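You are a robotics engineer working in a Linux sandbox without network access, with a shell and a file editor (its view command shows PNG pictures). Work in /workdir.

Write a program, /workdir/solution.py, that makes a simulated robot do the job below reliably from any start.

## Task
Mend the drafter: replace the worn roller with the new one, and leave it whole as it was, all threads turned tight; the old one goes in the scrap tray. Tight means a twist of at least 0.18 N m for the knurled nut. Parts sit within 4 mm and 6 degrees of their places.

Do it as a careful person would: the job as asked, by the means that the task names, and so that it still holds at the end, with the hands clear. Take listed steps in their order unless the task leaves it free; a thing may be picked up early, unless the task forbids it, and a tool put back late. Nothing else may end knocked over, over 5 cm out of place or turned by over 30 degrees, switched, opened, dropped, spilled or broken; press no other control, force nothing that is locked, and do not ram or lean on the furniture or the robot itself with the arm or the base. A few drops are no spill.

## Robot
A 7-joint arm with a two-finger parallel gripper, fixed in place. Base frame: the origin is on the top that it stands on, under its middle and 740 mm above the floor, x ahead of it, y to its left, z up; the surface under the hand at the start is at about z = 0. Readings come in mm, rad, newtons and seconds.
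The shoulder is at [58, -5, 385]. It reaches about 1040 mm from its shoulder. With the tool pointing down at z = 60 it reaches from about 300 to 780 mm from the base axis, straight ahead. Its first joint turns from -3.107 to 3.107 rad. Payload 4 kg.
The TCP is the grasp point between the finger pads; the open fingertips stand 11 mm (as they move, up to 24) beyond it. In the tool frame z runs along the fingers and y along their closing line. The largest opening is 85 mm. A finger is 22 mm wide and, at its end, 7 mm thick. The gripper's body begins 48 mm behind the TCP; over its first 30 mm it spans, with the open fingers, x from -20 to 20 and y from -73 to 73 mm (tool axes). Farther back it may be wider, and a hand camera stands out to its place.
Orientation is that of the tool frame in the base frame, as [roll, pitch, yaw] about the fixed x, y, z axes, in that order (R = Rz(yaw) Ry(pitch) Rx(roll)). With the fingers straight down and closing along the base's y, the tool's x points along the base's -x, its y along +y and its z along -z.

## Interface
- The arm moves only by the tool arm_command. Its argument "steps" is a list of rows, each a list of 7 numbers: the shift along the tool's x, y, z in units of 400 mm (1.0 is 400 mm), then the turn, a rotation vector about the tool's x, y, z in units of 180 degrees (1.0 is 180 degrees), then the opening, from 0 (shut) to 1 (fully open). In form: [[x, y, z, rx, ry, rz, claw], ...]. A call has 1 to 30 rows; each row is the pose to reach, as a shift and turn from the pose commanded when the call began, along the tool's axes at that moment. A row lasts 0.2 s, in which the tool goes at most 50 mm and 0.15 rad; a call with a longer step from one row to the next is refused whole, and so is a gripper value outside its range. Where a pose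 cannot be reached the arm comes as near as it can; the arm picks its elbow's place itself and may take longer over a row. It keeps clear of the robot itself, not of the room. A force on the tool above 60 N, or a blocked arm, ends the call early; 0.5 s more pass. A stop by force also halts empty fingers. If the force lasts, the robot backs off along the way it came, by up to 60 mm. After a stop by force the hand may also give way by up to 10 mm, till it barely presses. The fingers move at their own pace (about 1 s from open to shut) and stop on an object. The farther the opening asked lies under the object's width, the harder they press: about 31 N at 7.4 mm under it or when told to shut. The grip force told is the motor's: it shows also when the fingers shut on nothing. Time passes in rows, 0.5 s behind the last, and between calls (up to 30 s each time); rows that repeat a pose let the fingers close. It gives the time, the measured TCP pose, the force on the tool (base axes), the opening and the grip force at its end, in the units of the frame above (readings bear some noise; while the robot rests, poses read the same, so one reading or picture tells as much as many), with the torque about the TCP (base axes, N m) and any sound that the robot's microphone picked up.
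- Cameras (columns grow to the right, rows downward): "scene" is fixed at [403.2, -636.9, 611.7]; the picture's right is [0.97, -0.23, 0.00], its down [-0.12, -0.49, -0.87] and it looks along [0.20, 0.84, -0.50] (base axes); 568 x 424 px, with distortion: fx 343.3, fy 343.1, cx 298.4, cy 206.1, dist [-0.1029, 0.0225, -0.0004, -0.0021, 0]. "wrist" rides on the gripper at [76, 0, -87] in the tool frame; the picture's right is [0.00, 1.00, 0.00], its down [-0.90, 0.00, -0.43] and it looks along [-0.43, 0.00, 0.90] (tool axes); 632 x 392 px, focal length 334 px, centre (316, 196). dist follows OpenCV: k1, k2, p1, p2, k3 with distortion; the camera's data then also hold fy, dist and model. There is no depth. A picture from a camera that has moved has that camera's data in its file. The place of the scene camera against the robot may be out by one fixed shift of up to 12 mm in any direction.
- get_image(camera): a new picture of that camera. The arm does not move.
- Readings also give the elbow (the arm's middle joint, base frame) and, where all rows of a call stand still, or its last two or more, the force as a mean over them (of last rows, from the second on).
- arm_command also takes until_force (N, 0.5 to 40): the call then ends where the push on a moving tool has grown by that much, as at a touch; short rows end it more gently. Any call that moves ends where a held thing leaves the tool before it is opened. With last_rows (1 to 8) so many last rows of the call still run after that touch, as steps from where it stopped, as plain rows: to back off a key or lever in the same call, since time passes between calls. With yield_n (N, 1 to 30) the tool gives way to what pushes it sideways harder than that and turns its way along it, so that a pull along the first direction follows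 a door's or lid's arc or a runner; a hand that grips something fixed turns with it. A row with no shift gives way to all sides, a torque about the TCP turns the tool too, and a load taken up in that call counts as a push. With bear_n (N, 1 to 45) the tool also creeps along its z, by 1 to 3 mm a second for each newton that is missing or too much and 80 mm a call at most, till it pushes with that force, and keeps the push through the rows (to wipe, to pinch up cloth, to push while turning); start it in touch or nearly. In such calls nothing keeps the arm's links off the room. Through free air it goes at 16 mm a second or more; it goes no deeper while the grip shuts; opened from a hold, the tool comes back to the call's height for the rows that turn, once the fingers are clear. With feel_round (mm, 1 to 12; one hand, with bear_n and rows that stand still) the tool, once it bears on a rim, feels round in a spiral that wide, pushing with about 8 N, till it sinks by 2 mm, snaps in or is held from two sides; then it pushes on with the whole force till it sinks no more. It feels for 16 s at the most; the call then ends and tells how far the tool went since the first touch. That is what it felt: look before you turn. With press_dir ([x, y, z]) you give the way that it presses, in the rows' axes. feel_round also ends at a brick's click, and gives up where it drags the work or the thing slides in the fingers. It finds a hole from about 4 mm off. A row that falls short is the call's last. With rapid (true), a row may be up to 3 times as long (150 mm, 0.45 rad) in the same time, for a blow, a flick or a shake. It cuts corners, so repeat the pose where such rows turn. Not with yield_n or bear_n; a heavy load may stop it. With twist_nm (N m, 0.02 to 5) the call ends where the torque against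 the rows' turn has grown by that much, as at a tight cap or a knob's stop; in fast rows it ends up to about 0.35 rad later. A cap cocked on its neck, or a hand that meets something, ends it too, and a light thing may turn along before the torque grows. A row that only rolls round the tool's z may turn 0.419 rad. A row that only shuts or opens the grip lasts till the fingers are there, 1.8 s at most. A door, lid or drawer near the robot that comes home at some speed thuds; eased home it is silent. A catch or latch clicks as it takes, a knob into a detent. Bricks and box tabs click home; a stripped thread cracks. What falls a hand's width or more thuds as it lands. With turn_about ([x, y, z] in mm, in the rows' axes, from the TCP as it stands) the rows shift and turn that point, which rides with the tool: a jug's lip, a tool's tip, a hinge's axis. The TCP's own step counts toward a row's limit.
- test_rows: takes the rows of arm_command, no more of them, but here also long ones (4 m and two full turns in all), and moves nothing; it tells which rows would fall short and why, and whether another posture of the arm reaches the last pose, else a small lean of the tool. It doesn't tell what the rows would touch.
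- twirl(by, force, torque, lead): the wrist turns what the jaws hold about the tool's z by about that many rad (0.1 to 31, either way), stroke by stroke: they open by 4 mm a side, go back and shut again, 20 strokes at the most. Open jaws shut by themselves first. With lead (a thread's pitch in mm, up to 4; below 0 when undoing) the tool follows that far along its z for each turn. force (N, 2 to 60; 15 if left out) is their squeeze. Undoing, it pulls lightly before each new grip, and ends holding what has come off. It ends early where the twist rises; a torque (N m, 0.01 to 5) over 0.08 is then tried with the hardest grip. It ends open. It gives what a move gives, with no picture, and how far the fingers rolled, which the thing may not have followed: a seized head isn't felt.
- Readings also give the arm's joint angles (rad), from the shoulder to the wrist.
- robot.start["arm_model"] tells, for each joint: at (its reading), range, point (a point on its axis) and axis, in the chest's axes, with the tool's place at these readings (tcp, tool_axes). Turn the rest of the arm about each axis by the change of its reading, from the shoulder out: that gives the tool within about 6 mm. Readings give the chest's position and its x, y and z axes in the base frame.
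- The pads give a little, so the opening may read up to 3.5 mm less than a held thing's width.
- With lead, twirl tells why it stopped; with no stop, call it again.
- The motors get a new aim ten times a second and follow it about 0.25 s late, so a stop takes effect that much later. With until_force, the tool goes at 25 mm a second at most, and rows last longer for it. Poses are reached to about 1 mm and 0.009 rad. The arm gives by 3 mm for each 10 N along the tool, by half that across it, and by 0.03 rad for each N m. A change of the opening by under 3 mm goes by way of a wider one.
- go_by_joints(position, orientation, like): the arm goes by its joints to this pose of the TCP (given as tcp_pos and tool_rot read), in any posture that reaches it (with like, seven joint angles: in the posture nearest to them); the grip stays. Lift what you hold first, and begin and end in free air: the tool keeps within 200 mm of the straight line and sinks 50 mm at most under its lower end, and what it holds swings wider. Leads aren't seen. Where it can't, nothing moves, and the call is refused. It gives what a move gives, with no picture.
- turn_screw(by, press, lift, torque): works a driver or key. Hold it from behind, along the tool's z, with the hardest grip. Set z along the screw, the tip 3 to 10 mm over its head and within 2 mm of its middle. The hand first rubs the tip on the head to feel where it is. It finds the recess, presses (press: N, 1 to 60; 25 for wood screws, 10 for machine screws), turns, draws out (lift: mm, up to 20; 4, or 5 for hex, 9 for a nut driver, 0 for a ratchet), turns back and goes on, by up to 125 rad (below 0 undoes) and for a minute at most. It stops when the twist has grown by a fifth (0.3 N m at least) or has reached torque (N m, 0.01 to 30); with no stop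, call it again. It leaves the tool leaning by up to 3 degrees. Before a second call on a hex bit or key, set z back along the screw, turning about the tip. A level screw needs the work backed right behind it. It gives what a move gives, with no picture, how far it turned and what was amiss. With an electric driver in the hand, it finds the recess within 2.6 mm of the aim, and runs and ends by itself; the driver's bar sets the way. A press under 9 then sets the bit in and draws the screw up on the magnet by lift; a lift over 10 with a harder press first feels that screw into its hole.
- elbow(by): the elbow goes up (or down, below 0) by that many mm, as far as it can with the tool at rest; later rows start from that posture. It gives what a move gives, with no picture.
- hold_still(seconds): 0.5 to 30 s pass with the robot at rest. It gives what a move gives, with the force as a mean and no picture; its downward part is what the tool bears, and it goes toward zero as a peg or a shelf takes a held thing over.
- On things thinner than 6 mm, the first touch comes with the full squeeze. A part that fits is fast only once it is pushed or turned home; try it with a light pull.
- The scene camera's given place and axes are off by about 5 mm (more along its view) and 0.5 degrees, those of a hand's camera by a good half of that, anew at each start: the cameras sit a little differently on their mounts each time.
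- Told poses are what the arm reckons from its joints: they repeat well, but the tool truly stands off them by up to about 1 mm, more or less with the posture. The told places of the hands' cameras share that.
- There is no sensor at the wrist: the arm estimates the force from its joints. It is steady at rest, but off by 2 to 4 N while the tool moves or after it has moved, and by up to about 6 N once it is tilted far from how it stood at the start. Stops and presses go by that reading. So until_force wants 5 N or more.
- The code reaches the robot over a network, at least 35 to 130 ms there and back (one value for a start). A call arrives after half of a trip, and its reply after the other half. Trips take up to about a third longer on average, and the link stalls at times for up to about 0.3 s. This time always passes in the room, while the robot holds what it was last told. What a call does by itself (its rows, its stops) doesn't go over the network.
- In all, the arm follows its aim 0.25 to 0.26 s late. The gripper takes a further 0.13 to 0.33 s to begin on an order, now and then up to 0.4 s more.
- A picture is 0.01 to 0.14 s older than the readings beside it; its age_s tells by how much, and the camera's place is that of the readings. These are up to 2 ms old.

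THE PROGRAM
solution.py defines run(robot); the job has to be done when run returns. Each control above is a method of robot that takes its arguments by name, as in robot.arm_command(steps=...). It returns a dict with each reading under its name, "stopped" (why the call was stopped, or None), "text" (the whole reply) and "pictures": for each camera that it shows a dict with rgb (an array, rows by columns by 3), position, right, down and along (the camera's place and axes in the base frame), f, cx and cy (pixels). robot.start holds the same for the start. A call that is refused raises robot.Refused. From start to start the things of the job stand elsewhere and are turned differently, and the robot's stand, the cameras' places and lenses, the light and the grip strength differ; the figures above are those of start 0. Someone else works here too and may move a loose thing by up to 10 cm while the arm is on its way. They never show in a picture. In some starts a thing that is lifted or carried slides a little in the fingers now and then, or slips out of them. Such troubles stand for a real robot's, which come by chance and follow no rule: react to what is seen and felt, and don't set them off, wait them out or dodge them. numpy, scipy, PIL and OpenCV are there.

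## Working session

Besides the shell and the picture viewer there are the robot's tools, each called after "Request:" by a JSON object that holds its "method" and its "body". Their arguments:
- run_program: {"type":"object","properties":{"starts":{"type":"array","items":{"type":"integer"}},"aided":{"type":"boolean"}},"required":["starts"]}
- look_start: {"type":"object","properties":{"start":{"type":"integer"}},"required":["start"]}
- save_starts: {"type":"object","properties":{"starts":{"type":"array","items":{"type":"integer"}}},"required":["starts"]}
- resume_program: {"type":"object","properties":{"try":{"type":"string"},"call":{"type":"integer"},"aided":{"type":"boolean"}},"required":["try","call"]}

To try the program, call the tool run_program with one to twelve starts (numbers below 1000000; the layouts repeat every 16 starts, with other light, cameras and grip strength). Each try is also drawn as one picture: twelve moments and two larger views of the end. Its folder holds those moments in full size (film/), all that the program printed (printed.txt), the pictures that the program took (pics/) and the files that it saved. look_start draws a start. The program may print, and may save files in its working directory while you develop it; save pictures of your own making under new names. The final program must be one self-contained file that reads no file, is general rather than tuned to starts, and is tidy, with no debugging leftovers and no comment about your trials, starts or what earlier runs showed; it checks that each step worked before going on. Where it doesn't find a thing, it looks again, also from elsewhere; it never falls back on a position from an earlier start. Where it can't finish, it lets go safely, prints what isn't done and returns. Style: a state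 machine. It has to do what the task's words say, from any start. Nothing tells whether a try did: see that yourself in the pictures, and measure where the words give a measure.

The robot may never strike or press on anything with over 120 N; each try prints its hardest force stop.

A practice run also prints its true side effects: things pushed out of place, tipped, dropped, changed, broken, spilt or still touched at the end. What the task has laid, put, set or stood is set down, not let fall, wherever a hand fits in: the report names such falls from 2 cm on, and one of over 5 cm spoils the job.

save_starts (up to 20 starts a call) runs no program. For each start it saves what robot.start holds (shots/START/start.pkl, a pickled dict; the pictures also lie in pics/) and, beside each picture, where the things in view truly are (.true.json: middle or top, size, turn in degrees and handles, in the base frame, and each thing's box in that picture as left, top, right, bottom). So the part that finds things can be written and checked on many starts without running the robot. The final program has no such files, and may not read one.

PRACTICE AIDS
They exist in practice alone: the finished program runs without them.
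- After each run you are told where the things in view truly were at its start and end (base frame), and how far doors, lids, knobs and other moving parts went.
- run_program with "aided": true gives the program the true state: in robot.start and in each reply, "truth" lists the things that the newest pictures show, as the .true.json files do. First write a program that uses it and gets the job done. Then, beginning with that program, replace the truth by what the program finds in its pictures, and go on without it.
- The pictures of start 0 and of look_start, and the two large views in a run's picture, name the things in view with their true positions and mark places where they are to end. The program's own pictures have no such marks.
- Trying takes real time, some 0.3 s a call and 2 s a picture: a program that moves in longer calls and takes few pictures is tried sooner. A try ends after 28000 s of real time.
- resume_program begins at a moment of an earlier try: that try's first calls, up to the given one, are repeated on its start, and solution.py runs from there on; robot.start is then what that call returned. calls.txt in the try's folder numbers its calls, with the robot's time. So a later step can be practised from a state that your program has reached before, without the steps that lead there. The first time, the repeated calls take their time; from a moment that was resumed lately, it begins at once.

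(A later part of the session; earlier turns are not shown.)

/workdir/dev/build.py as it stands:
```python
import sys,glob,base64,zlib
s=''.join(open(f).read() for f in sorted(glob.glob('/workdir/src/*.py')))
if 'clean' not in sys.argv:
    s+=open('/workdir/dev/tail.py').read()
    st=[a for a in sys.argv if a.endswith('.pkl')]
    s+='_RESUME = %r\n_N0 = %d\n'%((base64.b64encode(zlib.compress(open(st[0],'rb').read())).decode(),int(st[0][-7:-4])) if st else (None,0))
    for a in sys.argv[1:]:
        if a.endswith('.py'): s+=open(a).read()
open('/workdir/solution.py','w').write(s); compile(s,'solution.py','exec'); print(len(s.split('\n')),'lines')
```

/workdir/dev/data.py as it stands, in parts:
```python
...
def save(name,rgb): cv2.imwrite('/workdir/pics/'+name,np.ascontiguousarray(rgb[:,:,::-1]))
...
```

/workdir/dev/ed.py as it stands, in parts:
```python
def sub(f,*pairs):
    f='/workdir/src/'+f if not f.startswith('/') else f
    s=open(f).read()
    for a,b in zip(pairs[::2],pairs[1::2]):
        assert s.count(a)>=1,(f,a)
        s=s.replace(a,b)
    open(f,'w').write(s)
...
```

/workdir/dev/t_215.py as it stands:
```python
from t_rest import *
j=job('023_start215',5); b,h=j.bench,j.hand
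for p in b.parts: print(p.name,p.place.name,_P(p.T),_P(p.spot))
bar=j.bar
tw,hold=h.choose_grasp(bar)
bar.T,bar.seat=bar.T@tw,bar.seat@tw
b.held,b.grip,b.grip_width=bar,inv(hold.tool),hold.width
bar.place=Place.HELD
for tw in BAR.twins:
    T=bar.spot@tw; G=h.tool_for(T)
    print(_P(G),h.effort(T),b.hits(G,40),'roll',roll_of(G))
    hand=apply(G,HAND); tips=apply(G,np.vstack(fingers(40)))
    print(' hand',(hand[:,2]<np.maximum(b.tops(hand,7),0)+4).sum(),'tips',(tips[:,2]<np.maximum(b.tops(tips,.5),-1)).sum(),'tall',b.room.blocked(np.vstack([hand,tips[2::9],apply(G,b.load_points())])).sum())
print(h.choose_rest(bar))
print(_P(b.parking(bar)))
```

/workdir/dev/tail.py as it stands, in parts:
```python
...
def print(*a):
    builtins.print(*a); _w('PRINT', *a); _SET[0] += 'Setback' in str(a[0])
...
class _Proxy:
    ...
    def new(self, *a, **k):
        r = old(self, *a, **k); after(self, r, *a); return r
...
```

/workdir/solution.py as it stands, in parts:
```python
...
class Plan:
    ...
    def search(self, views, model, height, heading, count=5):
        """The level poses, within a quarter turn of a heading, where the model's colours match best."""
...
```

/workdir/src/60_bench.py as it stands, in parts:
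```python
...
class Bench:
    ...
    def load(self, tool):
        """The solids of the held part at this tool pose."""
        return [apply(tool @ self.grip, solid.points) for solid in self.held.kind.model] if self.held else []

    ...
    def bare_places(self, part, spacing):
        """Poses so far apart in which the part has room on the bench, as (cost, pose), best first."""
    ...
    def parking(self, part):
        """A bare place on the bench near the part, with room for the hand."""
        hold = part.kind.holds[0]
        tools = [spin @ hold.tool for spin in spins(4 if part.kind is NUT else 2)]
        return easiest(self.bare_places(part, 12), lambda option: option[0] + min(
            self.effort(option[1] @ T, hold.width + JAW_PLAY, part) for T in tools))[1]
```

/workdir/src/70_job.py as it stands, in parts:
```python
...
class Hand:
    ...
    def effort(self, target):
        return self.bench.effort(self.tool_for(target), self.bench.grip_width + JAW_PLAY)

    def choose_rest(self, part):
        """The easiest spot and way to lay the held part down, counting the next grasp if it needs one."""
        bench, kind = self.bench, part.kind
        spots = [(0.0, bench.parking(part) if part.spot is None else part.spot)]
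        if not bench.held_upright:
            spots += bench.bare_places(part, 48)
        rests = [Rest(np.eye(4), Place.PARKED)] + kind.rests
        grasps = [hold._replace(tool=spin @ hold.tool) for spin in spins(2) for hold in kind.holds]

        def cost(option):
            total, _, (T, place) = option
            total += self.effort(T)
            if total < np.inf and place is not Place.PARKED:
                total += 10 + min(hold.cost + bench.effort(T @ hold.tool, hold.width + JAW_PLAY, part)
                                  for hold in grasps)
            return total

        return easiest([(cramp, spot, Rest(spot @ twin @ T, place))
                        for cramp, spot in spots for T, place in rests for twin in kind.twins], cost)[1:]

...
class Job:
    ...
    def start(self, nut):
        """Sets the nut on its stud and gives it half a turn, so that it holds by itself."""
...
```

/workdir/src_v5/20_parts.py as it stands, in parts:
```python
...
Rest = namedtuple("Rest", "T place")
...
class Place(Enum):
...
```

```bash
cd /workdir/dev && sed -i 's/^from t_rest import \*/from t_rest import *\nfrom t_rest import _P/' t_215.py && python3 t_215.py; sed -n 229,277p ../runs/023_start215/dbg.txt | cut -c1-200
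```

```text
roller SEATED (435.0 122.8 63.3 | 0.1 0.1 116.9) None
worn roller SEATED (479.6 145.4 63.2 | 0.1 0.1 116.9) None
roller SEATED (524.2 168.0 63.0 | 0.1 0.1 116.9) None
weighting arm SEATED (479.7 145.5 80.9 | -0.1 0.1 26.9) (521.5 8.4 10.0 | 0.0 0.0 20.0)
near nut PARKED (353.3 8.5 8.3 | -0.0 -0.0 -150.0) (353.5 8.4 8.0 | 0.0 0.0 0.0)
far nut PARKED (593.8 -39.7 8.3 | -0.0 -0.1 -90.0) (593.5 -39.6 8.0 | 0.0 0.0 0.0)
new roller PARKED (308.9 185.0 14.1 | -0.0 0.3 90.3) None
(495.2 -1.2 32.0 | -180.0 0.0 -160.0) 31.63241839910851 12 roll -2.7898039379598885
 hand 3 tips 0 tall 0
(547.8 18.0 32.0 | 180.0 0.0 20.0) 20.132409302933386 8 roll 0.3122464866739914
 hand 2 tips 0 tall 0
(array([[  0.94,  -0.34,   0.  , 521.48],
       [  0.34,   0.94,   0.  ,   8.39],
       [  0.  ,   0.  ,   1.  ,  10.  ],
       [  0.  ,   0.  ,   0.  ,   1.  ]]), Rest(T=array([[ -0.94,   0.29,   0.18, 521.48],
       [ -0.34,  -0.8 ,  -0.5 ,   8.39],
       [  0.  ,  -0.53,   0.85,  14.3 ],
       [  0.  ,   0.  ,   0.  ,   1.  ]]), place=<Place.LOST: 'out of sight'>))
(557.5 20.4 10.0 | 0.0 0.0 20.0)
===== PARK weighting arm call 167
    grasp (504.7 158.2 102.8 | 0.1 -0.1 -153.1) rel (-28.0 0.0 22.0 | 0.0 -0.0 0.0) hits 0
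168 arm_c t335 n9  [504.3, 158.3, 159.1] roll 0.13 tilt 0.008 F [0.6, 0.0, -0.6] M -0.02 w 40.5 0.1   
169 pic wrist 
    fit 1 v ['brown', 'dark', 'red', 'teal'] q0.79 (479.6 145.6 0.9 | -0.1 0.1 26.9) d (0.1 0.4 0.1 | 0.0 -0.0 0.1) 
    agree red 0.91
    sight weighting arm (479.6 145.8 80.9 | -0.1 0.1 26.9) lift 0.0
170 arm_c t336 n2  [504.7, 158.6, 138.8] roll 0.13 tilt 0.006 F [0.4, 0.7, -0.3] M -0.11 w 40.5 0.0   
171 pic wrist 
    fit 1 v ['brown', 'dark', 'red', 'teal'] q0.76 (479.8 145.7 1.0 | -0.1 0.1 26.9) d (0.3 -0.0 0.1 | -0.0 -0.0 -0.0) 
    agree red 0.92
    sight weighting arm (479.8 145.9 81.0 | -0.1 0.1 26.9) lift 0.0
172 arm_c t337 n4 uf [504.9, 158.4, 132.6] roll 0.13 tilt 0.003 F [-0.4, 0.2, 0.3] M -0.07 w 40.5 0.0   
173 arm_c t341 n13 uf [505.1, 158.8, 103.2] roll 0.13 tilt 0.011 F [-1.4, 0.1, 0.6] M -0.04 w 40.5 0.0   
174 arm_c t342 n3  [505.0, 159.3, 103.5] roll 0.13 tilt 0.009 F [-2.0, 1.7, 1.4] M -0.07 w 26.0 33.9   
175 arm_c t345 n10 uf [504.5, 158.7, 124.4] roll 0.13 tilt 0.011 F [-0.1, -0.5, -2.4] M -0.06 w 26.0 33.5   
176 arm_c t348 n10  [553.3, 7.2, 79.4] roll 0.34 tilt 0.564 F [-0.2, -1.0, -1.1] M -0.04 w 26.0 33.9   
177 pic wrist 
    fit 1 v ['red'] q0.98 (522.6 7.4 58.7 | -32.3 -0.2 -159.6) d (0.6 2.0 -0.9 | -0.0 -0.4 0.0) 
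    fit 1 v ['red'] q1.00 (522.5 7.6 58.3 | -32.3 0.1 -159.8) d (0.5 0.3 1.1 | -0.0 -0.1 0.0) 
    fit 1 v ['red'] q0.98 (522.5 7.9 57.9 | -32.3 0.3 -160.0) d (0.4 -1.3 3.1 | 0.0 0.2 -0.0) 
    fit 1 v ['red'] q0.99 (522.4 8.3 57.4 | -32.3 0.6 -160.2) d (0.4 -3.0 5.1 | 0.0 0.6 -0.1) 
    grip (-28.9 2.0 23.2 | 0.0 -0.4 -0.0)
178 arm_c t353 n20 uf [551.8, 7.6, 35.0] roll 0.33 tilt 0.563 F [0.5, -0.6, 0.9] M -0.11 w 26.0 34.0  stopped in row 20: the force on the tool changed by as much  
179 arm_c t354 n5 uf [551.8, 7.5, 35.0] roll 0.33 tilt 0.564 F [-0.5, -0.8, 1.4] M -0.15 w 26.0 34.2  stopped in row 3: the force on the tool changed by as much a 
    lower gap 0.023529884677914836 off (0.6 0.4 0.3 | -0.3 -0.3 0.1)
180 arm_c t356 n3  [551.7, 7.5, 35.0] roll 0.34 tilt 0.557 F [-0.5, 0.1, -0.1] M -0.16 w 40.5 0.0   
181 arm_c t357 n2  [557.2, -6.8, 60.6] roll 0.36 tilt 0.559 F [0.2, -0.4, -0.1] M -0.08 w 40.5 0.2   
182 arm_c t359 n4  [557.0, -6.7, 160.6] roll 0.36 tilt 0.559 F [-0.2, -0.3, -0.2] M -0.1 w 40.5 0.1   
===== FIND weighting arm call 182
183 arm_c t360 n5  [556.6, -5.9, 329.6] roll 0.36 tilt 0.000 F [-1.2, 0.4, 1.1] M -0.06 w 85.1 0.0   
184 arm_c t363 n10  [462.0, 7.3, 389.8] roll 1.57 tilt 0.002 F [-0.4, 0.2, 0.6] M -0.01 w 85.1 0.0   
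185 pic wrist 
186 arm_c t366 n12  [461.7, 7.0, 389.9] roll 0.00 tilt 0.004 F [-0.4, -0.3, 0.9] M -0.02 w 85.1 0.0   
187 pic wrist 
188 arm_c t370 n12  [461.0, 7.5, 390.1] roll -1.58 tilt 0.004 F [-0.1, -1.3, 0.3] M 0.06 w 85.1 0.1   
189 pic wrist 
    matches ['0.92@517,13', '0.75@547,25', '0.73@487,1', '0.62@577,34', '0.60@457,-8']
190 arm_c t372 n7  [517.7, 13.3, 159.6] roll -1.57 tilt 0.004 F [-1.1, 0.3, 0.8] M -0.04 w 84.7 0.2   
191 pic wrist 
192 arm_c t375 n12  [517.7, 13.5, 160.4] roll 0.01 tilt 0.006 F [-0.8, -0.8, 1.0] M 0.0 w 85.1 0.0   
193 pic wrist 
194 arm_c t378 n12  [517.8, 13.3, 159.9] roll 1.57 tilt 0.004 F [-1.0, -0.8, 0.9] M 0.05 w 84.7 0.0   
195 pic wrist 
    fit 3 v ['red'] q0.88 (519.2 13.7 10.6 | -1.2 0.1 -159.8) d (-0.1 0.3 0.2 | -1.2 0.1 0.2) 
    fit 3 v ['red'] q0.88 (519.2 13.7 10.6 | -1.3 0.0 -159.8) d (-0.1 0.3 0.2 | 3.2 -0.7 0.2) 
    settle 0.92 (519.2 13.7 10.6 | -1.2 0.1 -159.8) guess (517.5 13.4 13.0 | 0.0 0.0 -160.0)
PRINT The weighting arm is lying ready on the bench.
===== SCRAP worn roller call 195
```

```bash
cd /workdir && head -30 runs/022_start101/dbg.txt | cut -c1-260; head -12 runs/022_start101/calls.txt | cut -c1-300; cat runs/022_start101/printed.txt | head; echo; head -24 runs/023_start168/dbg.txt | cut -c1-260; cat runs/023_start168/printed.txt | head
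```

```text
===== SURVEY None call 0
1 arm_c t1 n2  [-251.0, 360.8, 390.3] roll 0.86 tilt 0.000 F [-0.7, 0.4, -2.9] M -0.16 w 85.2 0.1   
2 pic scene 
    matches ['0.66@116,544']
3 go_by t5 n0  [-268.7, 323.1, 395.7] roll 0.56 tilt 0.142 F [-1.1, 0.5, 0.2] M 0.1 w 85.2 0.1  the arm was blocked; the commanded pose is now the measured  
4 arm_c t8 n11  [109.8, 484.7, 390.2] roll 1.57 tilt 0.003 F [0.2, -0.4, -0.6] M 0.07 w 85.2 0.0   
5 pic wrist 
    matches ['0.68@118,552']
    fit 1 v ['dark', 'gold', 'red', 'teal'] q0.74 (116.7 552.2 -1.2 | -0.0 -0.0 60.3) d (-0.5 1.2 -1.2 | -0.0 -0.0 0.3) 
6 arm_c t10 n2  [110.0, 491.9, 389.8] roll 1.57 tilt 0.004 F [0.0, -0.7, -0.7] M 0.18 w 85.2 0.0   
7 pic wrist 
8 arm_c t13 n12  [110.7, 492.9, 390.3] roll -0.00 tilt 0.004 F [0.9, -0.4, -1.5] M -0.08 w 85.2 0.1   
9 pic wrist 
10 arm_c t16 n12  [110.1, 492.4, 390.1] roll -1.58 tilt 0.003 F [-0.5, 0.2, -1.1] M 0.04 w 85.2 0.0   
11 pic wrist 
    fit 3 v ['dark', 'gold', 'red', 'teal'] q0.75 (121.6 552.6 -0.2 | -0.0 -0.0 60.4) d (2.8 -4.1 -0.2 | -0.0 -0.0 0.0) (1.4 5.3 0.2 | 0.0 -0.1 -0.1)
12 arm_c t18 n7  [75.3, 470.9, 144.2] roll -1.56 tilt 0.004 F [1.3, 0.6, 0.4] M 0.11 w 85.2 0.1   
13 pic wrist 
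14 arm_c t23 n20  [75.3, 470.8, 145.9] roll 1.29 tilt 0.002 F [-0.4, 1.0, -2.0] M -0.06 w 85.2 0.1   
15 arm_c t25 n3  [75.4, 471.2, 145.0] roll 1.57 tilt 0.003 F [-0.1, -0.2, 0.3] M -0.02 w 85.2 0.0   
16 pic wrist 
    fit 5 v ['brown', 'dark', 'gold', 'red', 'teal'] q0.85 (121.8 552.6 -0.4 | 0.0 0.0 60.2) d (0.1 -0.1 -0.2 | 0.1 0.0 -0.2) (1.6 4.8 0.8 | -0.0 -0.1 0.1)
    matches ['0.83@71,835', '0.53@41,826', '0.53@101,844', '0.52@56,862', '0.51@86,808']
    fit 3 v ['red'] q0.92 (71.2 827.7 0.1 | 0.0 0.0 20.7) d (-2.0 -6.6 0.1 | 0.0 0.0 0.5) 
    fit 3 v ['red'] q0.54 (48.3 818.7 0.8 | 0.1 -0.0 20.5) d (5.4 -8.6 0.8 | 0.1 -0.0 5.4) 
    fit 3 v ['red'] q0.57 (102.1 839.0 0.7 | 0.1 0.0 20.8) d (0.0 -4.9 0.7 | 0.1 0.0 5.6) 
    fit 3 v ['red'] q0.24 (57.9 862.6 -0.3 | 0.0 0.0 20.7) d (2.4 0.0 -0.3 | 0.0 0.0 -4.4) 
    fit 3 v ['red'] q0.24 (80.0 804.9 -0.3 | -0.0 -0.0 20.8) d (-6.5 -0.0 -0.3 | -0.0 -0.0 -4.4) 
    matches ['0.90@53,307', '0.47@-16,340', '0.45@116,265', '0.45@38,355', '0.45@2,289']
    fit 3 v ['teal'] q0.92 (51.4 307.9 20.1 | -0.0 1.4 -27.8) d (-1.8 0.6 3.2 | -0.0 1.4 -2.9) 
1 1.0 s arm_command
2 1.1 s get_image
3 5.0 s go_by_joints
4 7.8 s arm_command
5 7.9 s get_image
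6 9.6 s arm_command
7 9.7 s get_image
8 12.8 s arm_command
9 12.9 s get_image
10 16.0 s arm_command
11 16.2 s get_image
12 18.4 s arm_command
The near nut bore a twist of 0.45 N m.
The far nut bore a twist of 0.50 N m.
Done: the new roller is in, both nuts are tight and the worn roller is in the tray.

===== SURVEY None call 0
1 arm_c t1 n4  [1.0, 459.7, 295.6] roll 1.44 tilt 0.000 F [0.1, 0.1, 0.0] M -0.01 w 85.1 0.1  stopped in row 1: the arm was blocked (arm near the robot's  
PRINT Setback (survey the bench): a move ended early: stopped in row 1: the arm was blocked (arm near the robot's body); the commanded pose is now the measured one
2 arm_c t2 n3  [1.0, 459.7, 295.6] roll 1.44 tilt 0.000 F [0.0, 0.3, 0.1] M 0.04 w 85.1 0.0   
===== SURVEY None call 2
3 arm_c t3 n4  [0.9, 460.3, 322.9] roll 1.44 tilt 0.009 F [1.3, 0.6, 0.1] M -0.05 w 85.1 0.2  stopped in row 3: the arm was blocked (arm near the robot's  
PRINT Setback (survey the bench): a move ended early: stopped in row 3: the arm was blocked (arm near the robot's body); the commanded pose is now the measured one
4 arm_c t4 n3  [1.1, 459.8, 320.7] roll 1.44 tilt 0.005 F [1.0, 1.9, 0.0] M -0.05 w 85.1 0.1   
===== SURVEY None call 4
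5 arm_c t5 n3  [1.2, 459.0, 390.6] roll 1.44 tilt 0.004 F [1.5, 0.1, -0.7] M 0.05 w 85.1 0.0   
6 pic scene 
    matches ['0.66@312,388']
7 go_by t10 n0  [279.5, 337.2, 390.3] roll 1.57 tilt 0.005 F [-0.3, 0.0, 0.5] M -0.13 w 85.1 0.0   
8 arm_c t11 n2  [279.0, 337.8, 389.3] roll 1.57 tilt 0.006 F [-0.5, -0.3, 0.6] M -0.06 w 85.1 0.0   
9 pic wrist 
    matches ['0.68@317,399']
    fit 1 v ['dark', 'gold', 'red', 'teal'] q0.74 (316.7 397.4 -1.3 | -0.0 0.0 33.8) d (-1.2 -1.2 -1.3 | -0.0 0.0 -1.2) 
10 arm_c t12 n2  [284.5, 347.3, 390.6] roll 1.57 tilt 0.004 F [0.6, -1.0, 0.3] M -0.03 w 85.1 0.0   
11 pic wrist 
12 arm_c t16 n12  [284.2, 347.0, 390.3] roll -0.00 tilt 0.004 F [0.5, -0.4, 1.0] M -0.04 w 85.1 0.0   
13 pic wrist 
14 arm_c t19 n12  [283.9, 347.3, 389.8] roll -1.57 tilt 0.007 F [0.9, 0.2, -0.1] M 0.0 w 85.1 0.1   
15 pic wrist 
    fit 3 v ['dark', 'gold', 'red', 'teal'] q0.75 (316.1 397.2 -0.3 | -0.0 0.0 33.8) d (-0.6 0.2 -0.3 | -0.0 0.0 -0.0) (-0.5 1.4 -1.7 | 0.2 -0.0 0.0)
Setback (survey the bench): a move ended early: stopped in row 1: the arm was blocked (arm near the robot's body); the commanded pose is now the measured one
Setback (survey the bench): a move ended early: stopped in row 3: the arm was blocked (arm near the robot's body); the commanded pose is now the measured one
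The near nut bore a twist of 0.59 N m.
The far nut bore a twist of 0.61 N m.
Done: the new roller is in, both nuts are tight and the worn roller is in the tray.
```

```bash
cd /workdir && cat > dev/t_az.py <<'EOF'
import pickle,glob,numpy as np
rows=[]
for f in glob.glob('/workdir/shots/*/start.pkl'):
    s=pickle.load(open(f,'rb')); n=int(f.split('/')[-2])
    p=np.array(s['tcp_pos']); e=np.array(s['elbow'])
    az=lambda p:np.degrees(np.arctan2(p[1],p[0]-60)); r=lambda p:np.hypot(p[1],p[0]-60)
    rows.append((n%16,n,az(p),r(p),p[2],az(e),r(e),e[2],s['joint angles']))
for r in sorted(rows,key=lambda r:r[:2]):
    if abs(r[2])>70: print('%2d %3d tool az %4.0f r %3.0f z %3.0f elbow az %4.0f r %3.0f z %3.0f'%r[:8],np.round(r[8],2))
print(len(rows))
EOF
python3 dev/t_az.py
```

```text
 2   2 tool az   92 r 457 z 306 elbow az   84 r 183 z 764 [ 1.5   0.45 -0.14  1.62  0.07  1.08  1.48]
 3  51 tool az   73 r 523 z 298 elbow az   76 r 235 z 734 [ 1.34  0.59  0.11  1.39 -0.07  1.16  1.92]
 5   5 tool az  123 r 461 z 312 elbow az   91 r 229 z 738 [ 1.62  0.59 -0.83  1.58  0.46  1.18  0.6 ]
 5 101 tool az  131 r 477 z 370 elbow az  148 r 187 z 762 [ 2.62  0.45  0.52  1.44 -0.23  1.31  1.06]
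 5 117 tool az   77 r 442 z 384 elbow az   72 r 142 z 781 [ 1.29  0.34 -0.07  1.51  0.02  1.29  1.78]
 5 133 tool az   74 r 441 z 306 elbow az   67 r 169 z 770 [ 1.21  0.41 -0.12  1.68  0.06  1.05  1.79]
 5 149 tool az  129 r 495 z 288 elbow az   99 r 269 z 709 [ 1.75  0.7  -0.86  1.5   0.56  1.2   0.44]
 5 181 tool az  100 r 522 z 307 elbow az   96 r 231 z 736 [ 1.71  0.58 -0.05  1.38  0.03  1.18  1.38]
 5 197 tool az   84 r 449 z 282 elbow az   77 r 186 z 762 [ 1.38  0.46 -0.12  1.69  0.06  1.    1.62]
 5 213 tool az   77 r 520 z 303 elbow az   76 r 231 z 737 [ 1.35  0.58  0.03  1.4  -0.02  1.16  1.83]
 5 229 tool az   98 r 483 z 340 elbow az   91 r 190 z 760 [ 1.62  0.47 -0.13  1.46  0.06  1.21  1.38]
 5 245 tool az   74 r 481 z 347 elbow az   67 r 187 z 762 [ 1.2   0.46 -0.14  1.46  0.07  1.23  1.79]
 5 277 tool az  111 r 442 z 321 elbow az   90 r 178 z 766 [ 1.6   0.44 -0.48  1.63  0.22  1.12  1.  ]
 5 309 tool az  124 r 491 z 346 elbow az   92 r 253 z 721 [ 1.63  0.66 -0.95  1.4   0.53  1.35  0.55]
 5 341 tool az   89 r 456 z 392 elbow az   80 r 154 z 777 [ 1.43  0.38 -0.2   1.44  0.07  1.32  1.48]
 5 357 tool az   90 r 487 z 307 elbow az   85 r 205 z 753 [ 1.5   0.51 -0.09  1.51  0.05  1.12  1.54]
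 5 373 tool az  122 r 489 z 338 elbow az   89 r 256 z 719 [ 1.59  0.67 -0.96  1.43  0.55  1.33  0.56]
 8   8 tool az   96 r 440 z 354 elbow az   90 r 148 z 779 [ 1.61  0.36 -0.09  1.59  0.04  1.19  1.43]
 8 168 tool az   97 r 463 z 296 elbow az   90 r 192 z 759 [ 1.59  0.48 -0.15  1.61  0.08  1.06  1.38]
10  10 tool az  -75 r 525 z 289 elbow az  -72 r 239 z 731 [-1.23  0.6   0.14  1.4  -0.08  1.14 -1.76]
10  42 tool az -101 r 473 z 317 elbow az -100 r 188 z 761 [-1.72  0.46  0.07  1.55 -0.03  1.13 -1.34]
76
```

```bash
cd /workdir/dev && cat joints.py; python3 joints.py 022_start101 0 8; python3 - <<'EOF'
import pickle
L=pickle.load(open('/workdir/runs/022_start101/log.pkl','rb'))
for e in L[:4]:
    s=e['state']; print(e['n'],s['tcp_pos'],s['elbow'],s['joint angles']); print(s.get('text','')[:400])
EOF
ls ../runs/022_start101/film ../shots/101/pics
```

```text
from lib import *
run=sys.argv[1]; a,b=int(sys.argv[2]),int(sys.argv[3])
for e in load(run+'/'):
    if a<=e['n']<=b: T=tool(e['state']); print(e['n'],T[:3,3].round(),'roll %.2f tilt %.2f'%(roll_of(T),tilt_of(T)),e['state']['joint angles'],e['state']['elbow'])
2 [-251.  361.  390.] roll 0.86 tilt 0.00 [2.613, 0.436, 0.52, 1.395, -0.216, 1.367, 1.052] [-92.9, 96.9, 765.0]
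5 [110. 485. 390.] roll 1.57 tilt 0.00 [2.169, 0.747, 1.419, 1.368, -0.737, 1.618, 2.19] [-95.0, 246.0, 689.0]
7 [110. 492. 390.] roll 1.57 tilt 0.00 [2.152, 0.757, 1.405, 1.342, -0.744, 1.623, 2.18] [-92.0, 250.8, 685.8]
2 [-251.0, 360.8, 390.3] [-92.9, 96.9, 765.0] [2.613, 0.436, 0.52, 1.395, -0.216, 1.367, 1.052]
t: 1.0
tcp_pos: [-251.0, 360.8, 390.3]
tool_rot: [3.142, 0.0, -3.141]
wrist_force: [-0.7, 0.4, -2.9]
moment: [-0.14, -0.21, -0.16]
grip_width: 85.2
grip_force: 0.1
joint angles: [2.613, 0.436, 0.52, 1.395, -0.216, 1.367, 1.052]
elbow: [-92.9, 96.9, 765.0]
joints allow a turn about the tool's z of: [4.712, -0.175]
chest position: [-0.1, -0.1, 384.9]
chest axes: [[1.0, 0.0, 0.0], [0.0, 1.0, 0.0], [0
5 [109.8, 484.7, 390.2] [-95.0, 246.0, 689.0] [2.169, 0.747, 1.419, 1.368, -0.737, 1.618, 2.19]
t: 7.8
tcp_pos: [109.8, 484.7, 390.2]
tool_rot: [-3.14, 0.002, 3.039]
wrist_force: [0.2, -0.4, -0.6]
moment: [-0.16, 0.01, 0.07]
grip_width: 85.2
grip_force: 0.0
joint angles: [2.169, 0.747, 1.419, 1.368, -0.737, 1.618, 2.19]
elbow: [-95.0, 246.0, 689.0]
joints allow a turn about the tool's z of: [5.411, 0.0]
chest position: [-0.1, -0.1, 384.9]
chest axes: [[1.0, -0.0001, 0.0], [0.0001, 1.0, 0.0],
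7 [110.0, 491.9, 389.8] [-92.0, 250.8, 685.8] [2.152, 0.757, 1.405, 1.342, -0.744, 1.623, 2.18]
t: 9.6
tcp_pos: [110.0, 491.9, 389.8]
tool_rot: [-3.142, 0.004, 3.039]
wrist_force: [0.0, -0.7, -0.7]
moment: [-0.04, -0.16, 0.18]
grip_width: 85.2
grip_force: 0.0
joint angles: [2.152, 0.757, 1.405, 1.342, -0.744, 1.623, 2.18]
elbow: [-92.0, 250.8, 685.8]
joints allow a turn about the tool's z of: [5.411, -0.175]
chest position: [-0.1, -0.1, 384.9]
chest axes: [[1.0, 0.0, 0.0], [0.0, 1.0, 0.0], [
9 [110.7, 492.9, 390.3] [-115.1, 282.0, 645.1] [2.162, 0.89, 1.632, 1.339, -0.915, 1.765, 0.73]
t: 12.8
tcp_pos: [110.7, 492.9, 390.3]
tool_rot: [-3.138, 0.0, 1.468]
wrist_force: [0.9, -0.4, -1.5]
moment: [-0.01, -0.09, -0.08]
grip_width: 85.2
grip_force: 0.1
joint angles: [2.162, 0.89, 1.632, 1.339, -0.915, 1.765, 0.73]
elbow: [-115.1, 282.0, 645.1]
joints allow a turn about the tool's z of: [3.84, -1.222]
chest position: [-0.1, -0.1, 384.9]
chest axes: [[1.0, 0.0, 0.0], [0.0, 1.0, 0.0], [0
../runs/022_start101/film:
00_0s.png
01_30s.png
02_64s.png
03_112s.png
04_165s.png
05_234s.png
06_329s.png
07_456s.png
08_600s.png
09_738s.png
10_864s.png
11_1000s.png

../shots/101/pics:
000_scene.json
000_scene.png
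000_scene.true.json
000_wrist.json
000_wrist.png
000_wrist.true.json
```

```bash
cd /workdir/dev && python3 joints.py 022_start101 0 700 | awk 'NR%4==1' | cut -c1-170 | head -30; python3 - <<'EOF'
from PIL import Image
import glob
F=sorted(glob.glob('/workdir/runs/022_start101/film/*.png'))
I=[Image.open(F[k]) for k in (0,1,3,8)]
w,h=I[0].size; print(w,h)
M=Image.new('RGB',(2*w,2*h))
for k,i in enumerate(I): M.paste(i,((k%2)*w,(k//2)*h))
M.save('/tmp/m101.png')
EOF
```

```text
2 [-251.  361.  390.] roll 0.86 tilt 0.00 [2.613, 0.436, 0.52, 1.395, -0.216, 1.367, 1.052] [-92.9, 96.9, 765.0]
11 [110. 492. 390.] roll -1.58 tilt 0.00 [2.168, 0.885, 1.627, 1.344, -0.908, 1.756, -0.848] [-115.1, 279.0, 646.1]
21 [ 74. 470. 153.] roll 1.61 tilt 0.00 [2.079, 0.859, 0.883, 1.778, -0.824, 0.922, 2.318] [-89.8, 285.1, 655.9]
96 [168. 634. 153.] roll 1.22 tilt 0.00 [1.33, 1.042, -0.176, 0.99, 0.171, 1.122, 1.127] [152.0, 350.9, 597.8]
171 [136. 577. 137.] roll -0.39 tilt 0.00 [1.11, 1.031, -0.672, 1.302, 0.668, 1.031, -0.829] [226.0, 318.9, 603.9]
188 [122. 554. 113.] roll 1.16 tilt 0.00 [1.004, 1.138, -0.932, 1.417, 0.972, 1.079, 0.499] [271.2, 315.9, 566.2]
205 [ 53. 308.  72.] roll 1.07 tilt 0.02 [1.089, 0.89, -0.675, 2.314, 1.47, 0.492, -0.342] [215.9, 284.0, 653.0]
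223 [-15. 620. 160.] roll -0.65 tilt 0.01 [1.456, 1.047, -0.559, 1.091, 0.538, 1.134, -0.958] [108.0, 359.1, 597.8]
241 [135. 577. 160.] roll -0.39 tilt 0.01 [1.157, 0.97, -0.572, 1.281, 0.539, 1.047, -0.745] [204.9, 313.9, 625.0]
253 [ 73. 471. 138.] roll 1.42 tilt 0.00 [0.984, 0.991, -0.965, 1.74, 0.984, 0.974, 0.613] [260.0, 286.1, 620.0]
276 [169. 635. 146.] roll 1.22 tilt 0.00 [1.093, 1.197, -0.869, 0.974, 0.836, 1.274, 0.812] [247.0, 343.1, 543.1]
294 [ 74. 471. 158.] roll -1.54 tilt 0.01 [1.3, 0.731, -0.358, 1.74, 0.346, 0.733, -1.827] [139.8, 267.9, 700.0]
533 [168. 635. 160.] roll 1.58 tilt 0.01 [1.051, 1.264, -1.11, 0.953, 1.047, 1.405, 1.101] [265.8, 341.8, 517.0]
543 [115. 494. 390.] roll 0.00 tilt 0.01 [0.946, 0.646, -0.976, 1.274, 0.518, 1.484, -0.405] [211.9, 196.9, 724.1]
640 400
```

View /tmp/m101.png

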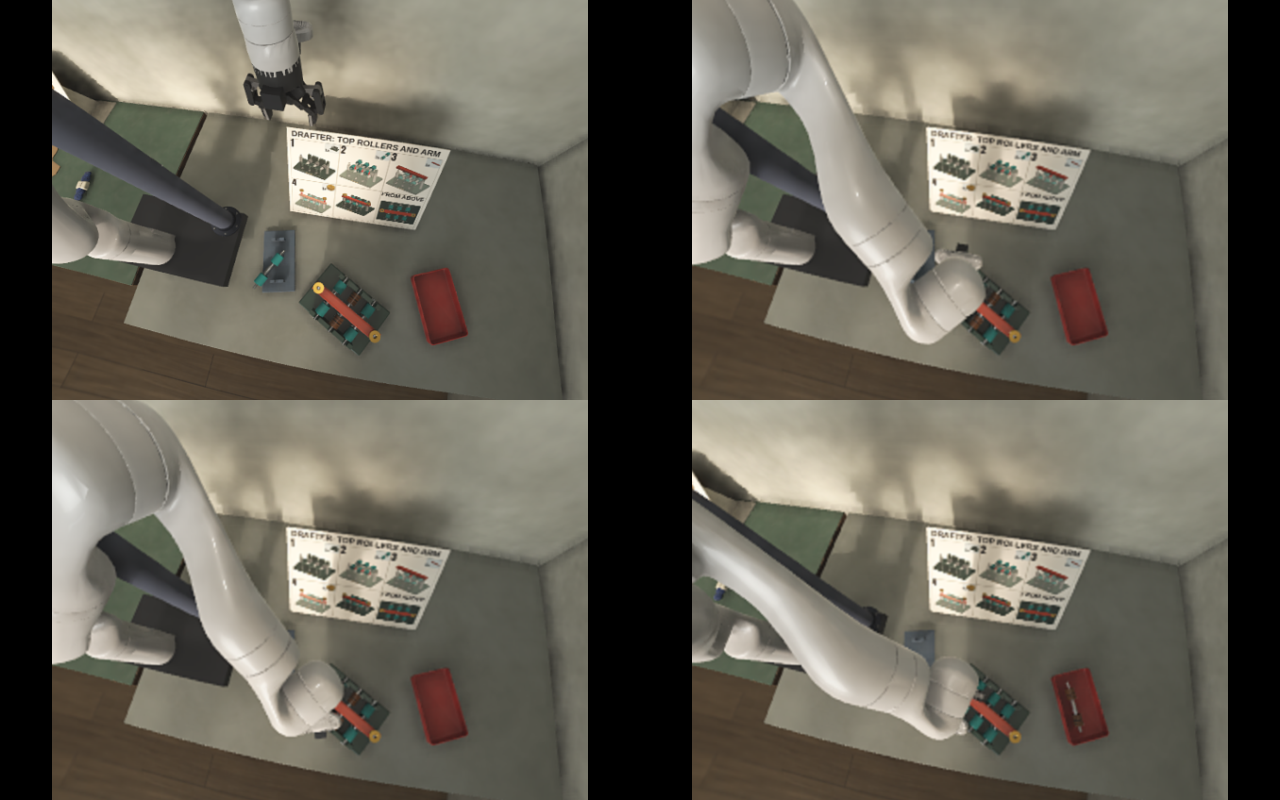

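```bash
cd /workdir && cp -r src src_v6 && cd dev && python3 - <<'EOF'
from ed import sub
sub('/workdir/src/70_job.py',
'''        spots = [(0.0, bench.parking(part) if part.spot is None else part.spot)]
        if not bench.held_upright:
            spots += bench.bare_places(part, 48)
        rests = [Rest(np.eye(4), Place.PARKED)] + kind.rests
''',
'''        own = bench.parking(part) if part.spot is None else part.spot
        spots, rests = [(0.0, own)], [Rest(np.eye(4), Place.PARKED)]
        if not bench.held_upright:
            rests += kind.rests
        if not bench.held_upright or min(self.effort(own @ twin) for twin in kind.twins) > 9:
            spots += bench.bare_places(part, 48)
''')
EOF
cat ed.py; cat lib.py | head -30; cd .. && python3 dev/build.py && cd dev && time python3 t_215.py | tail -12
```

```text
def sub(f,*pairs):
    f='/workdir/src/'+f if not f.startswith('/') else f
    s=open(f).read()
    for a,b in zip(pairs[::2],pairs[1::2]):
        assert s.count(a)>=1,(f,a)
        s=s.replace(a,b)
    open(f,'w').write(s)
def between(f,a,b,new):
    f='/workdir/src/'+f; s=open(f).read(); i=s.index(a); j=s.index(b,i) if b else len(s); open(f,'w').write(s[:i]+new+s[j:])
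import sys,glob,time; sys.path.insert(0,'/workdir/dev')
from data import *
for _f in sorted(glob.glob('/workdir/src/*.py')): exec(compile(open(_f).read(),_f,'exec'))
np.set_printoptions(precision=2,suppress=True,linewidth=170)
def tool(st):
    T=pose(st['tcp_pos']); T[:3,:3]=Rotation.from_euler('xyz',st['tool_rot']).as_matrix(); return T
def fingers_(w):
    tip=24.2-13.2*(w/85)**2.7; out=[]
    for s in (-1,1):
        out+=[box((-11,11),(s*w/2,s*(w/2+8)),(tip-38,tip)), np.vstack([box((-18,18),(s*(w/2),s*(w/2+18)),(tip-32,tip-45)),box((-20,20),(s*10,s*73),(-48,-60))])]
    return out
def mk(e,grey=None,mount=None):
    v=View(e['pic'],grey); T=tool(e['state'])
    if mount is not None: v.camera=v.camera@mount
    if e['pic'].get('dist') is None: v=v.without([apply(T,f) for f in fingers(e['state']['grip_width'])])
    return v
def draw(v,T,m,z=1,im=None):
    if im is None: im=cv2.resize(np.clip(v.rgb,0,255).astype(np.uint8),None,fx=z,fy=z,interpolation=cv2.INTER_CUBIC)
    for col,pts,n in outline(v,T,m):
        uv=v.project(apply(T,pts)); off,g=find_rim(v,col,uv,n,2)
        for q,o,gg in zip(uv,off,g): cv2.circle(im,tuple(np.round((q+.5)*z-.5).astype(int)),1 if z>1 else 0,(255,255,255) if gg and abs(o)<1 else (255,0,255),-1)
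    return im
def ypi(a): return (a+90)%180-90
1793 lines
(495.2 -1.2 32.0 | -180.0 0.0 -160.0) 31.63241839910851 12 roll -2.7898039379598885
 hand 3 tips 0 tall 0
(547.8 18.0 32.0 | 180.0 0.0 20.0) 20.132409302933386 8 roll 0.3122464866739914
 hand 2 tips 0 tall 0
(array([[  0.87,  -0.5 ,   0.  , 509.48],
       [  0.5 ,   0.87,   0.  , -15.61],
       [  0.  ,   0.  ,   1.  ,  10.  ],
       [  0.  ,   0.  ,   0.  ,   1.  ]]), Rest(T=array([[ -0.87,   0.5 ,   0.  , 509.48],
       [ -0.5 ,  -0.87,   0.  , -15.61],
       [  0.  ,   0.  ,   1.  ,  10.  ],
       [  0.  ,   0.  ,   0.  ,   1.  ]]), place=<Place.PARKED: 'lying ready on the bench'>))
(557.5 20.4 10.0 | 0.0 0.0 20.0)
real	0m1.121s
user	0m1.235s
sys	0m0.071s
```

```bash
cd /workdir && python3 dev/build.py clean && awk 'length>120{print FILENAME": "FNR": "length}' solution.py; python3 - <<'EOF'
import ast,re,collections
src=open('/workdir/solution.py').read(); tree=ast.parse(src)
names=collections.Counter(re.findall(r'[A-Za-z_]\w*',src))
defs=[]
for n in ast.walk(tree):
    if isinstance(n,(ast.FunctionDef,ast.ClassDef)): defs.append(n.name)
for n in tree.body:
    if isinstance(n,ast.Assign):
        for t in n.targets:
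            defs+=[x.id for x in ast.walk(t) if isinstance(x,ast.Name)]
    if isinstance(n,(ast.Import,ast.ImportFrom)): defs+=[a.asname or a.name for a in n.names]
print('once only:',[d for d in defs if names[d]<2])
print([l for l in src.split('\n') if re.search(r'open\(|truth|pickle|debug|TODO|trial|start \d|run \d|sleep',l)])
EOF
python3 -m pyflakes solution.py 2>&1 | head; grep -n "^\s*#\|  # " solution.py | grep -v -- "# --" | cut -c1-150
```

```text
1697 lines
once only: []
[]
python3.13: No module named pyflakes
12:# Lengths are in mm. A pose is a 4 x 4 matrix; a part's x runs along its length.
90:# A convex piece of a model. Its outline is looked for if it has a colour, and then only from
91:# `above` mm over its middle upward. A model lists its solids from the lowest to the highest.
94:# A way to grip a part: the tool's pose in its frame, its width there, and how awkward that is.
97:# A way to set a part down: its pose against lying upright, and what it is afterward.
101:    "model",    # its solids
102:    "body",     # the solids that its colour fills
103:    "size",     # half its length, width and height
104:    "visible",  # the least agreement with a picture that shows it
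105:    "holds",    # the best one first
106:    "rests",    # the steps by which it is righted when it has fallen over
107:    "twins",    # the turns that leave it looking the same
108:    "entry",    # how far over its seat it first touches
109:    "lying",    # how far a fit may move it on the bench (mm, then rad)
110:    "gripped",  # the same in the hand
111:    "fallen",   # the same after a fall
112:    "askew",    # how far it may have turned about its x, y and z in a fall
166:# On its side, the weighting arm is taken by its flat faces and tipped till it settles on its saddles.
178:# Upside down, a nut is stood on its rim and then laid flat, each time held by a corner of the pads.
198:# Where the parts sit, in the frame of the drafter's stand.
222:# Hue of each material against the bench top: (log red/green, log blue/green), tolerance.
229:# Mix of red, green and blue that drops most at the rim of each material.
621:# Points on the gripper's body, the camera and the wrist, in the tool's frame.
834:LOW_THINGS = 45.0  # over the tray, the spare roller's cradle and all that lies on the bench
960:        stretched = max(0.0, 0.55 + against_forearm(T)[2])  # a straight wrist is apt to flip over
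1253:# Offsets (x, y, yaw) with which a part is offered to its seat on one try after another.
1317:        if part.kind is BAR:  # it is to go back the same way round
1408:        elif part and arm.width > 5:  # it hangs by another edge
1528:                if self.bench.held and self.tries[step] % 2:  # a fresh grip may help
1577:            self.tries[State.FIND, part] += 2  # a whole search in vain counts threefold
1610:            place = Place.LOST  # a fresh look has to tell whether it is the right way up now
```

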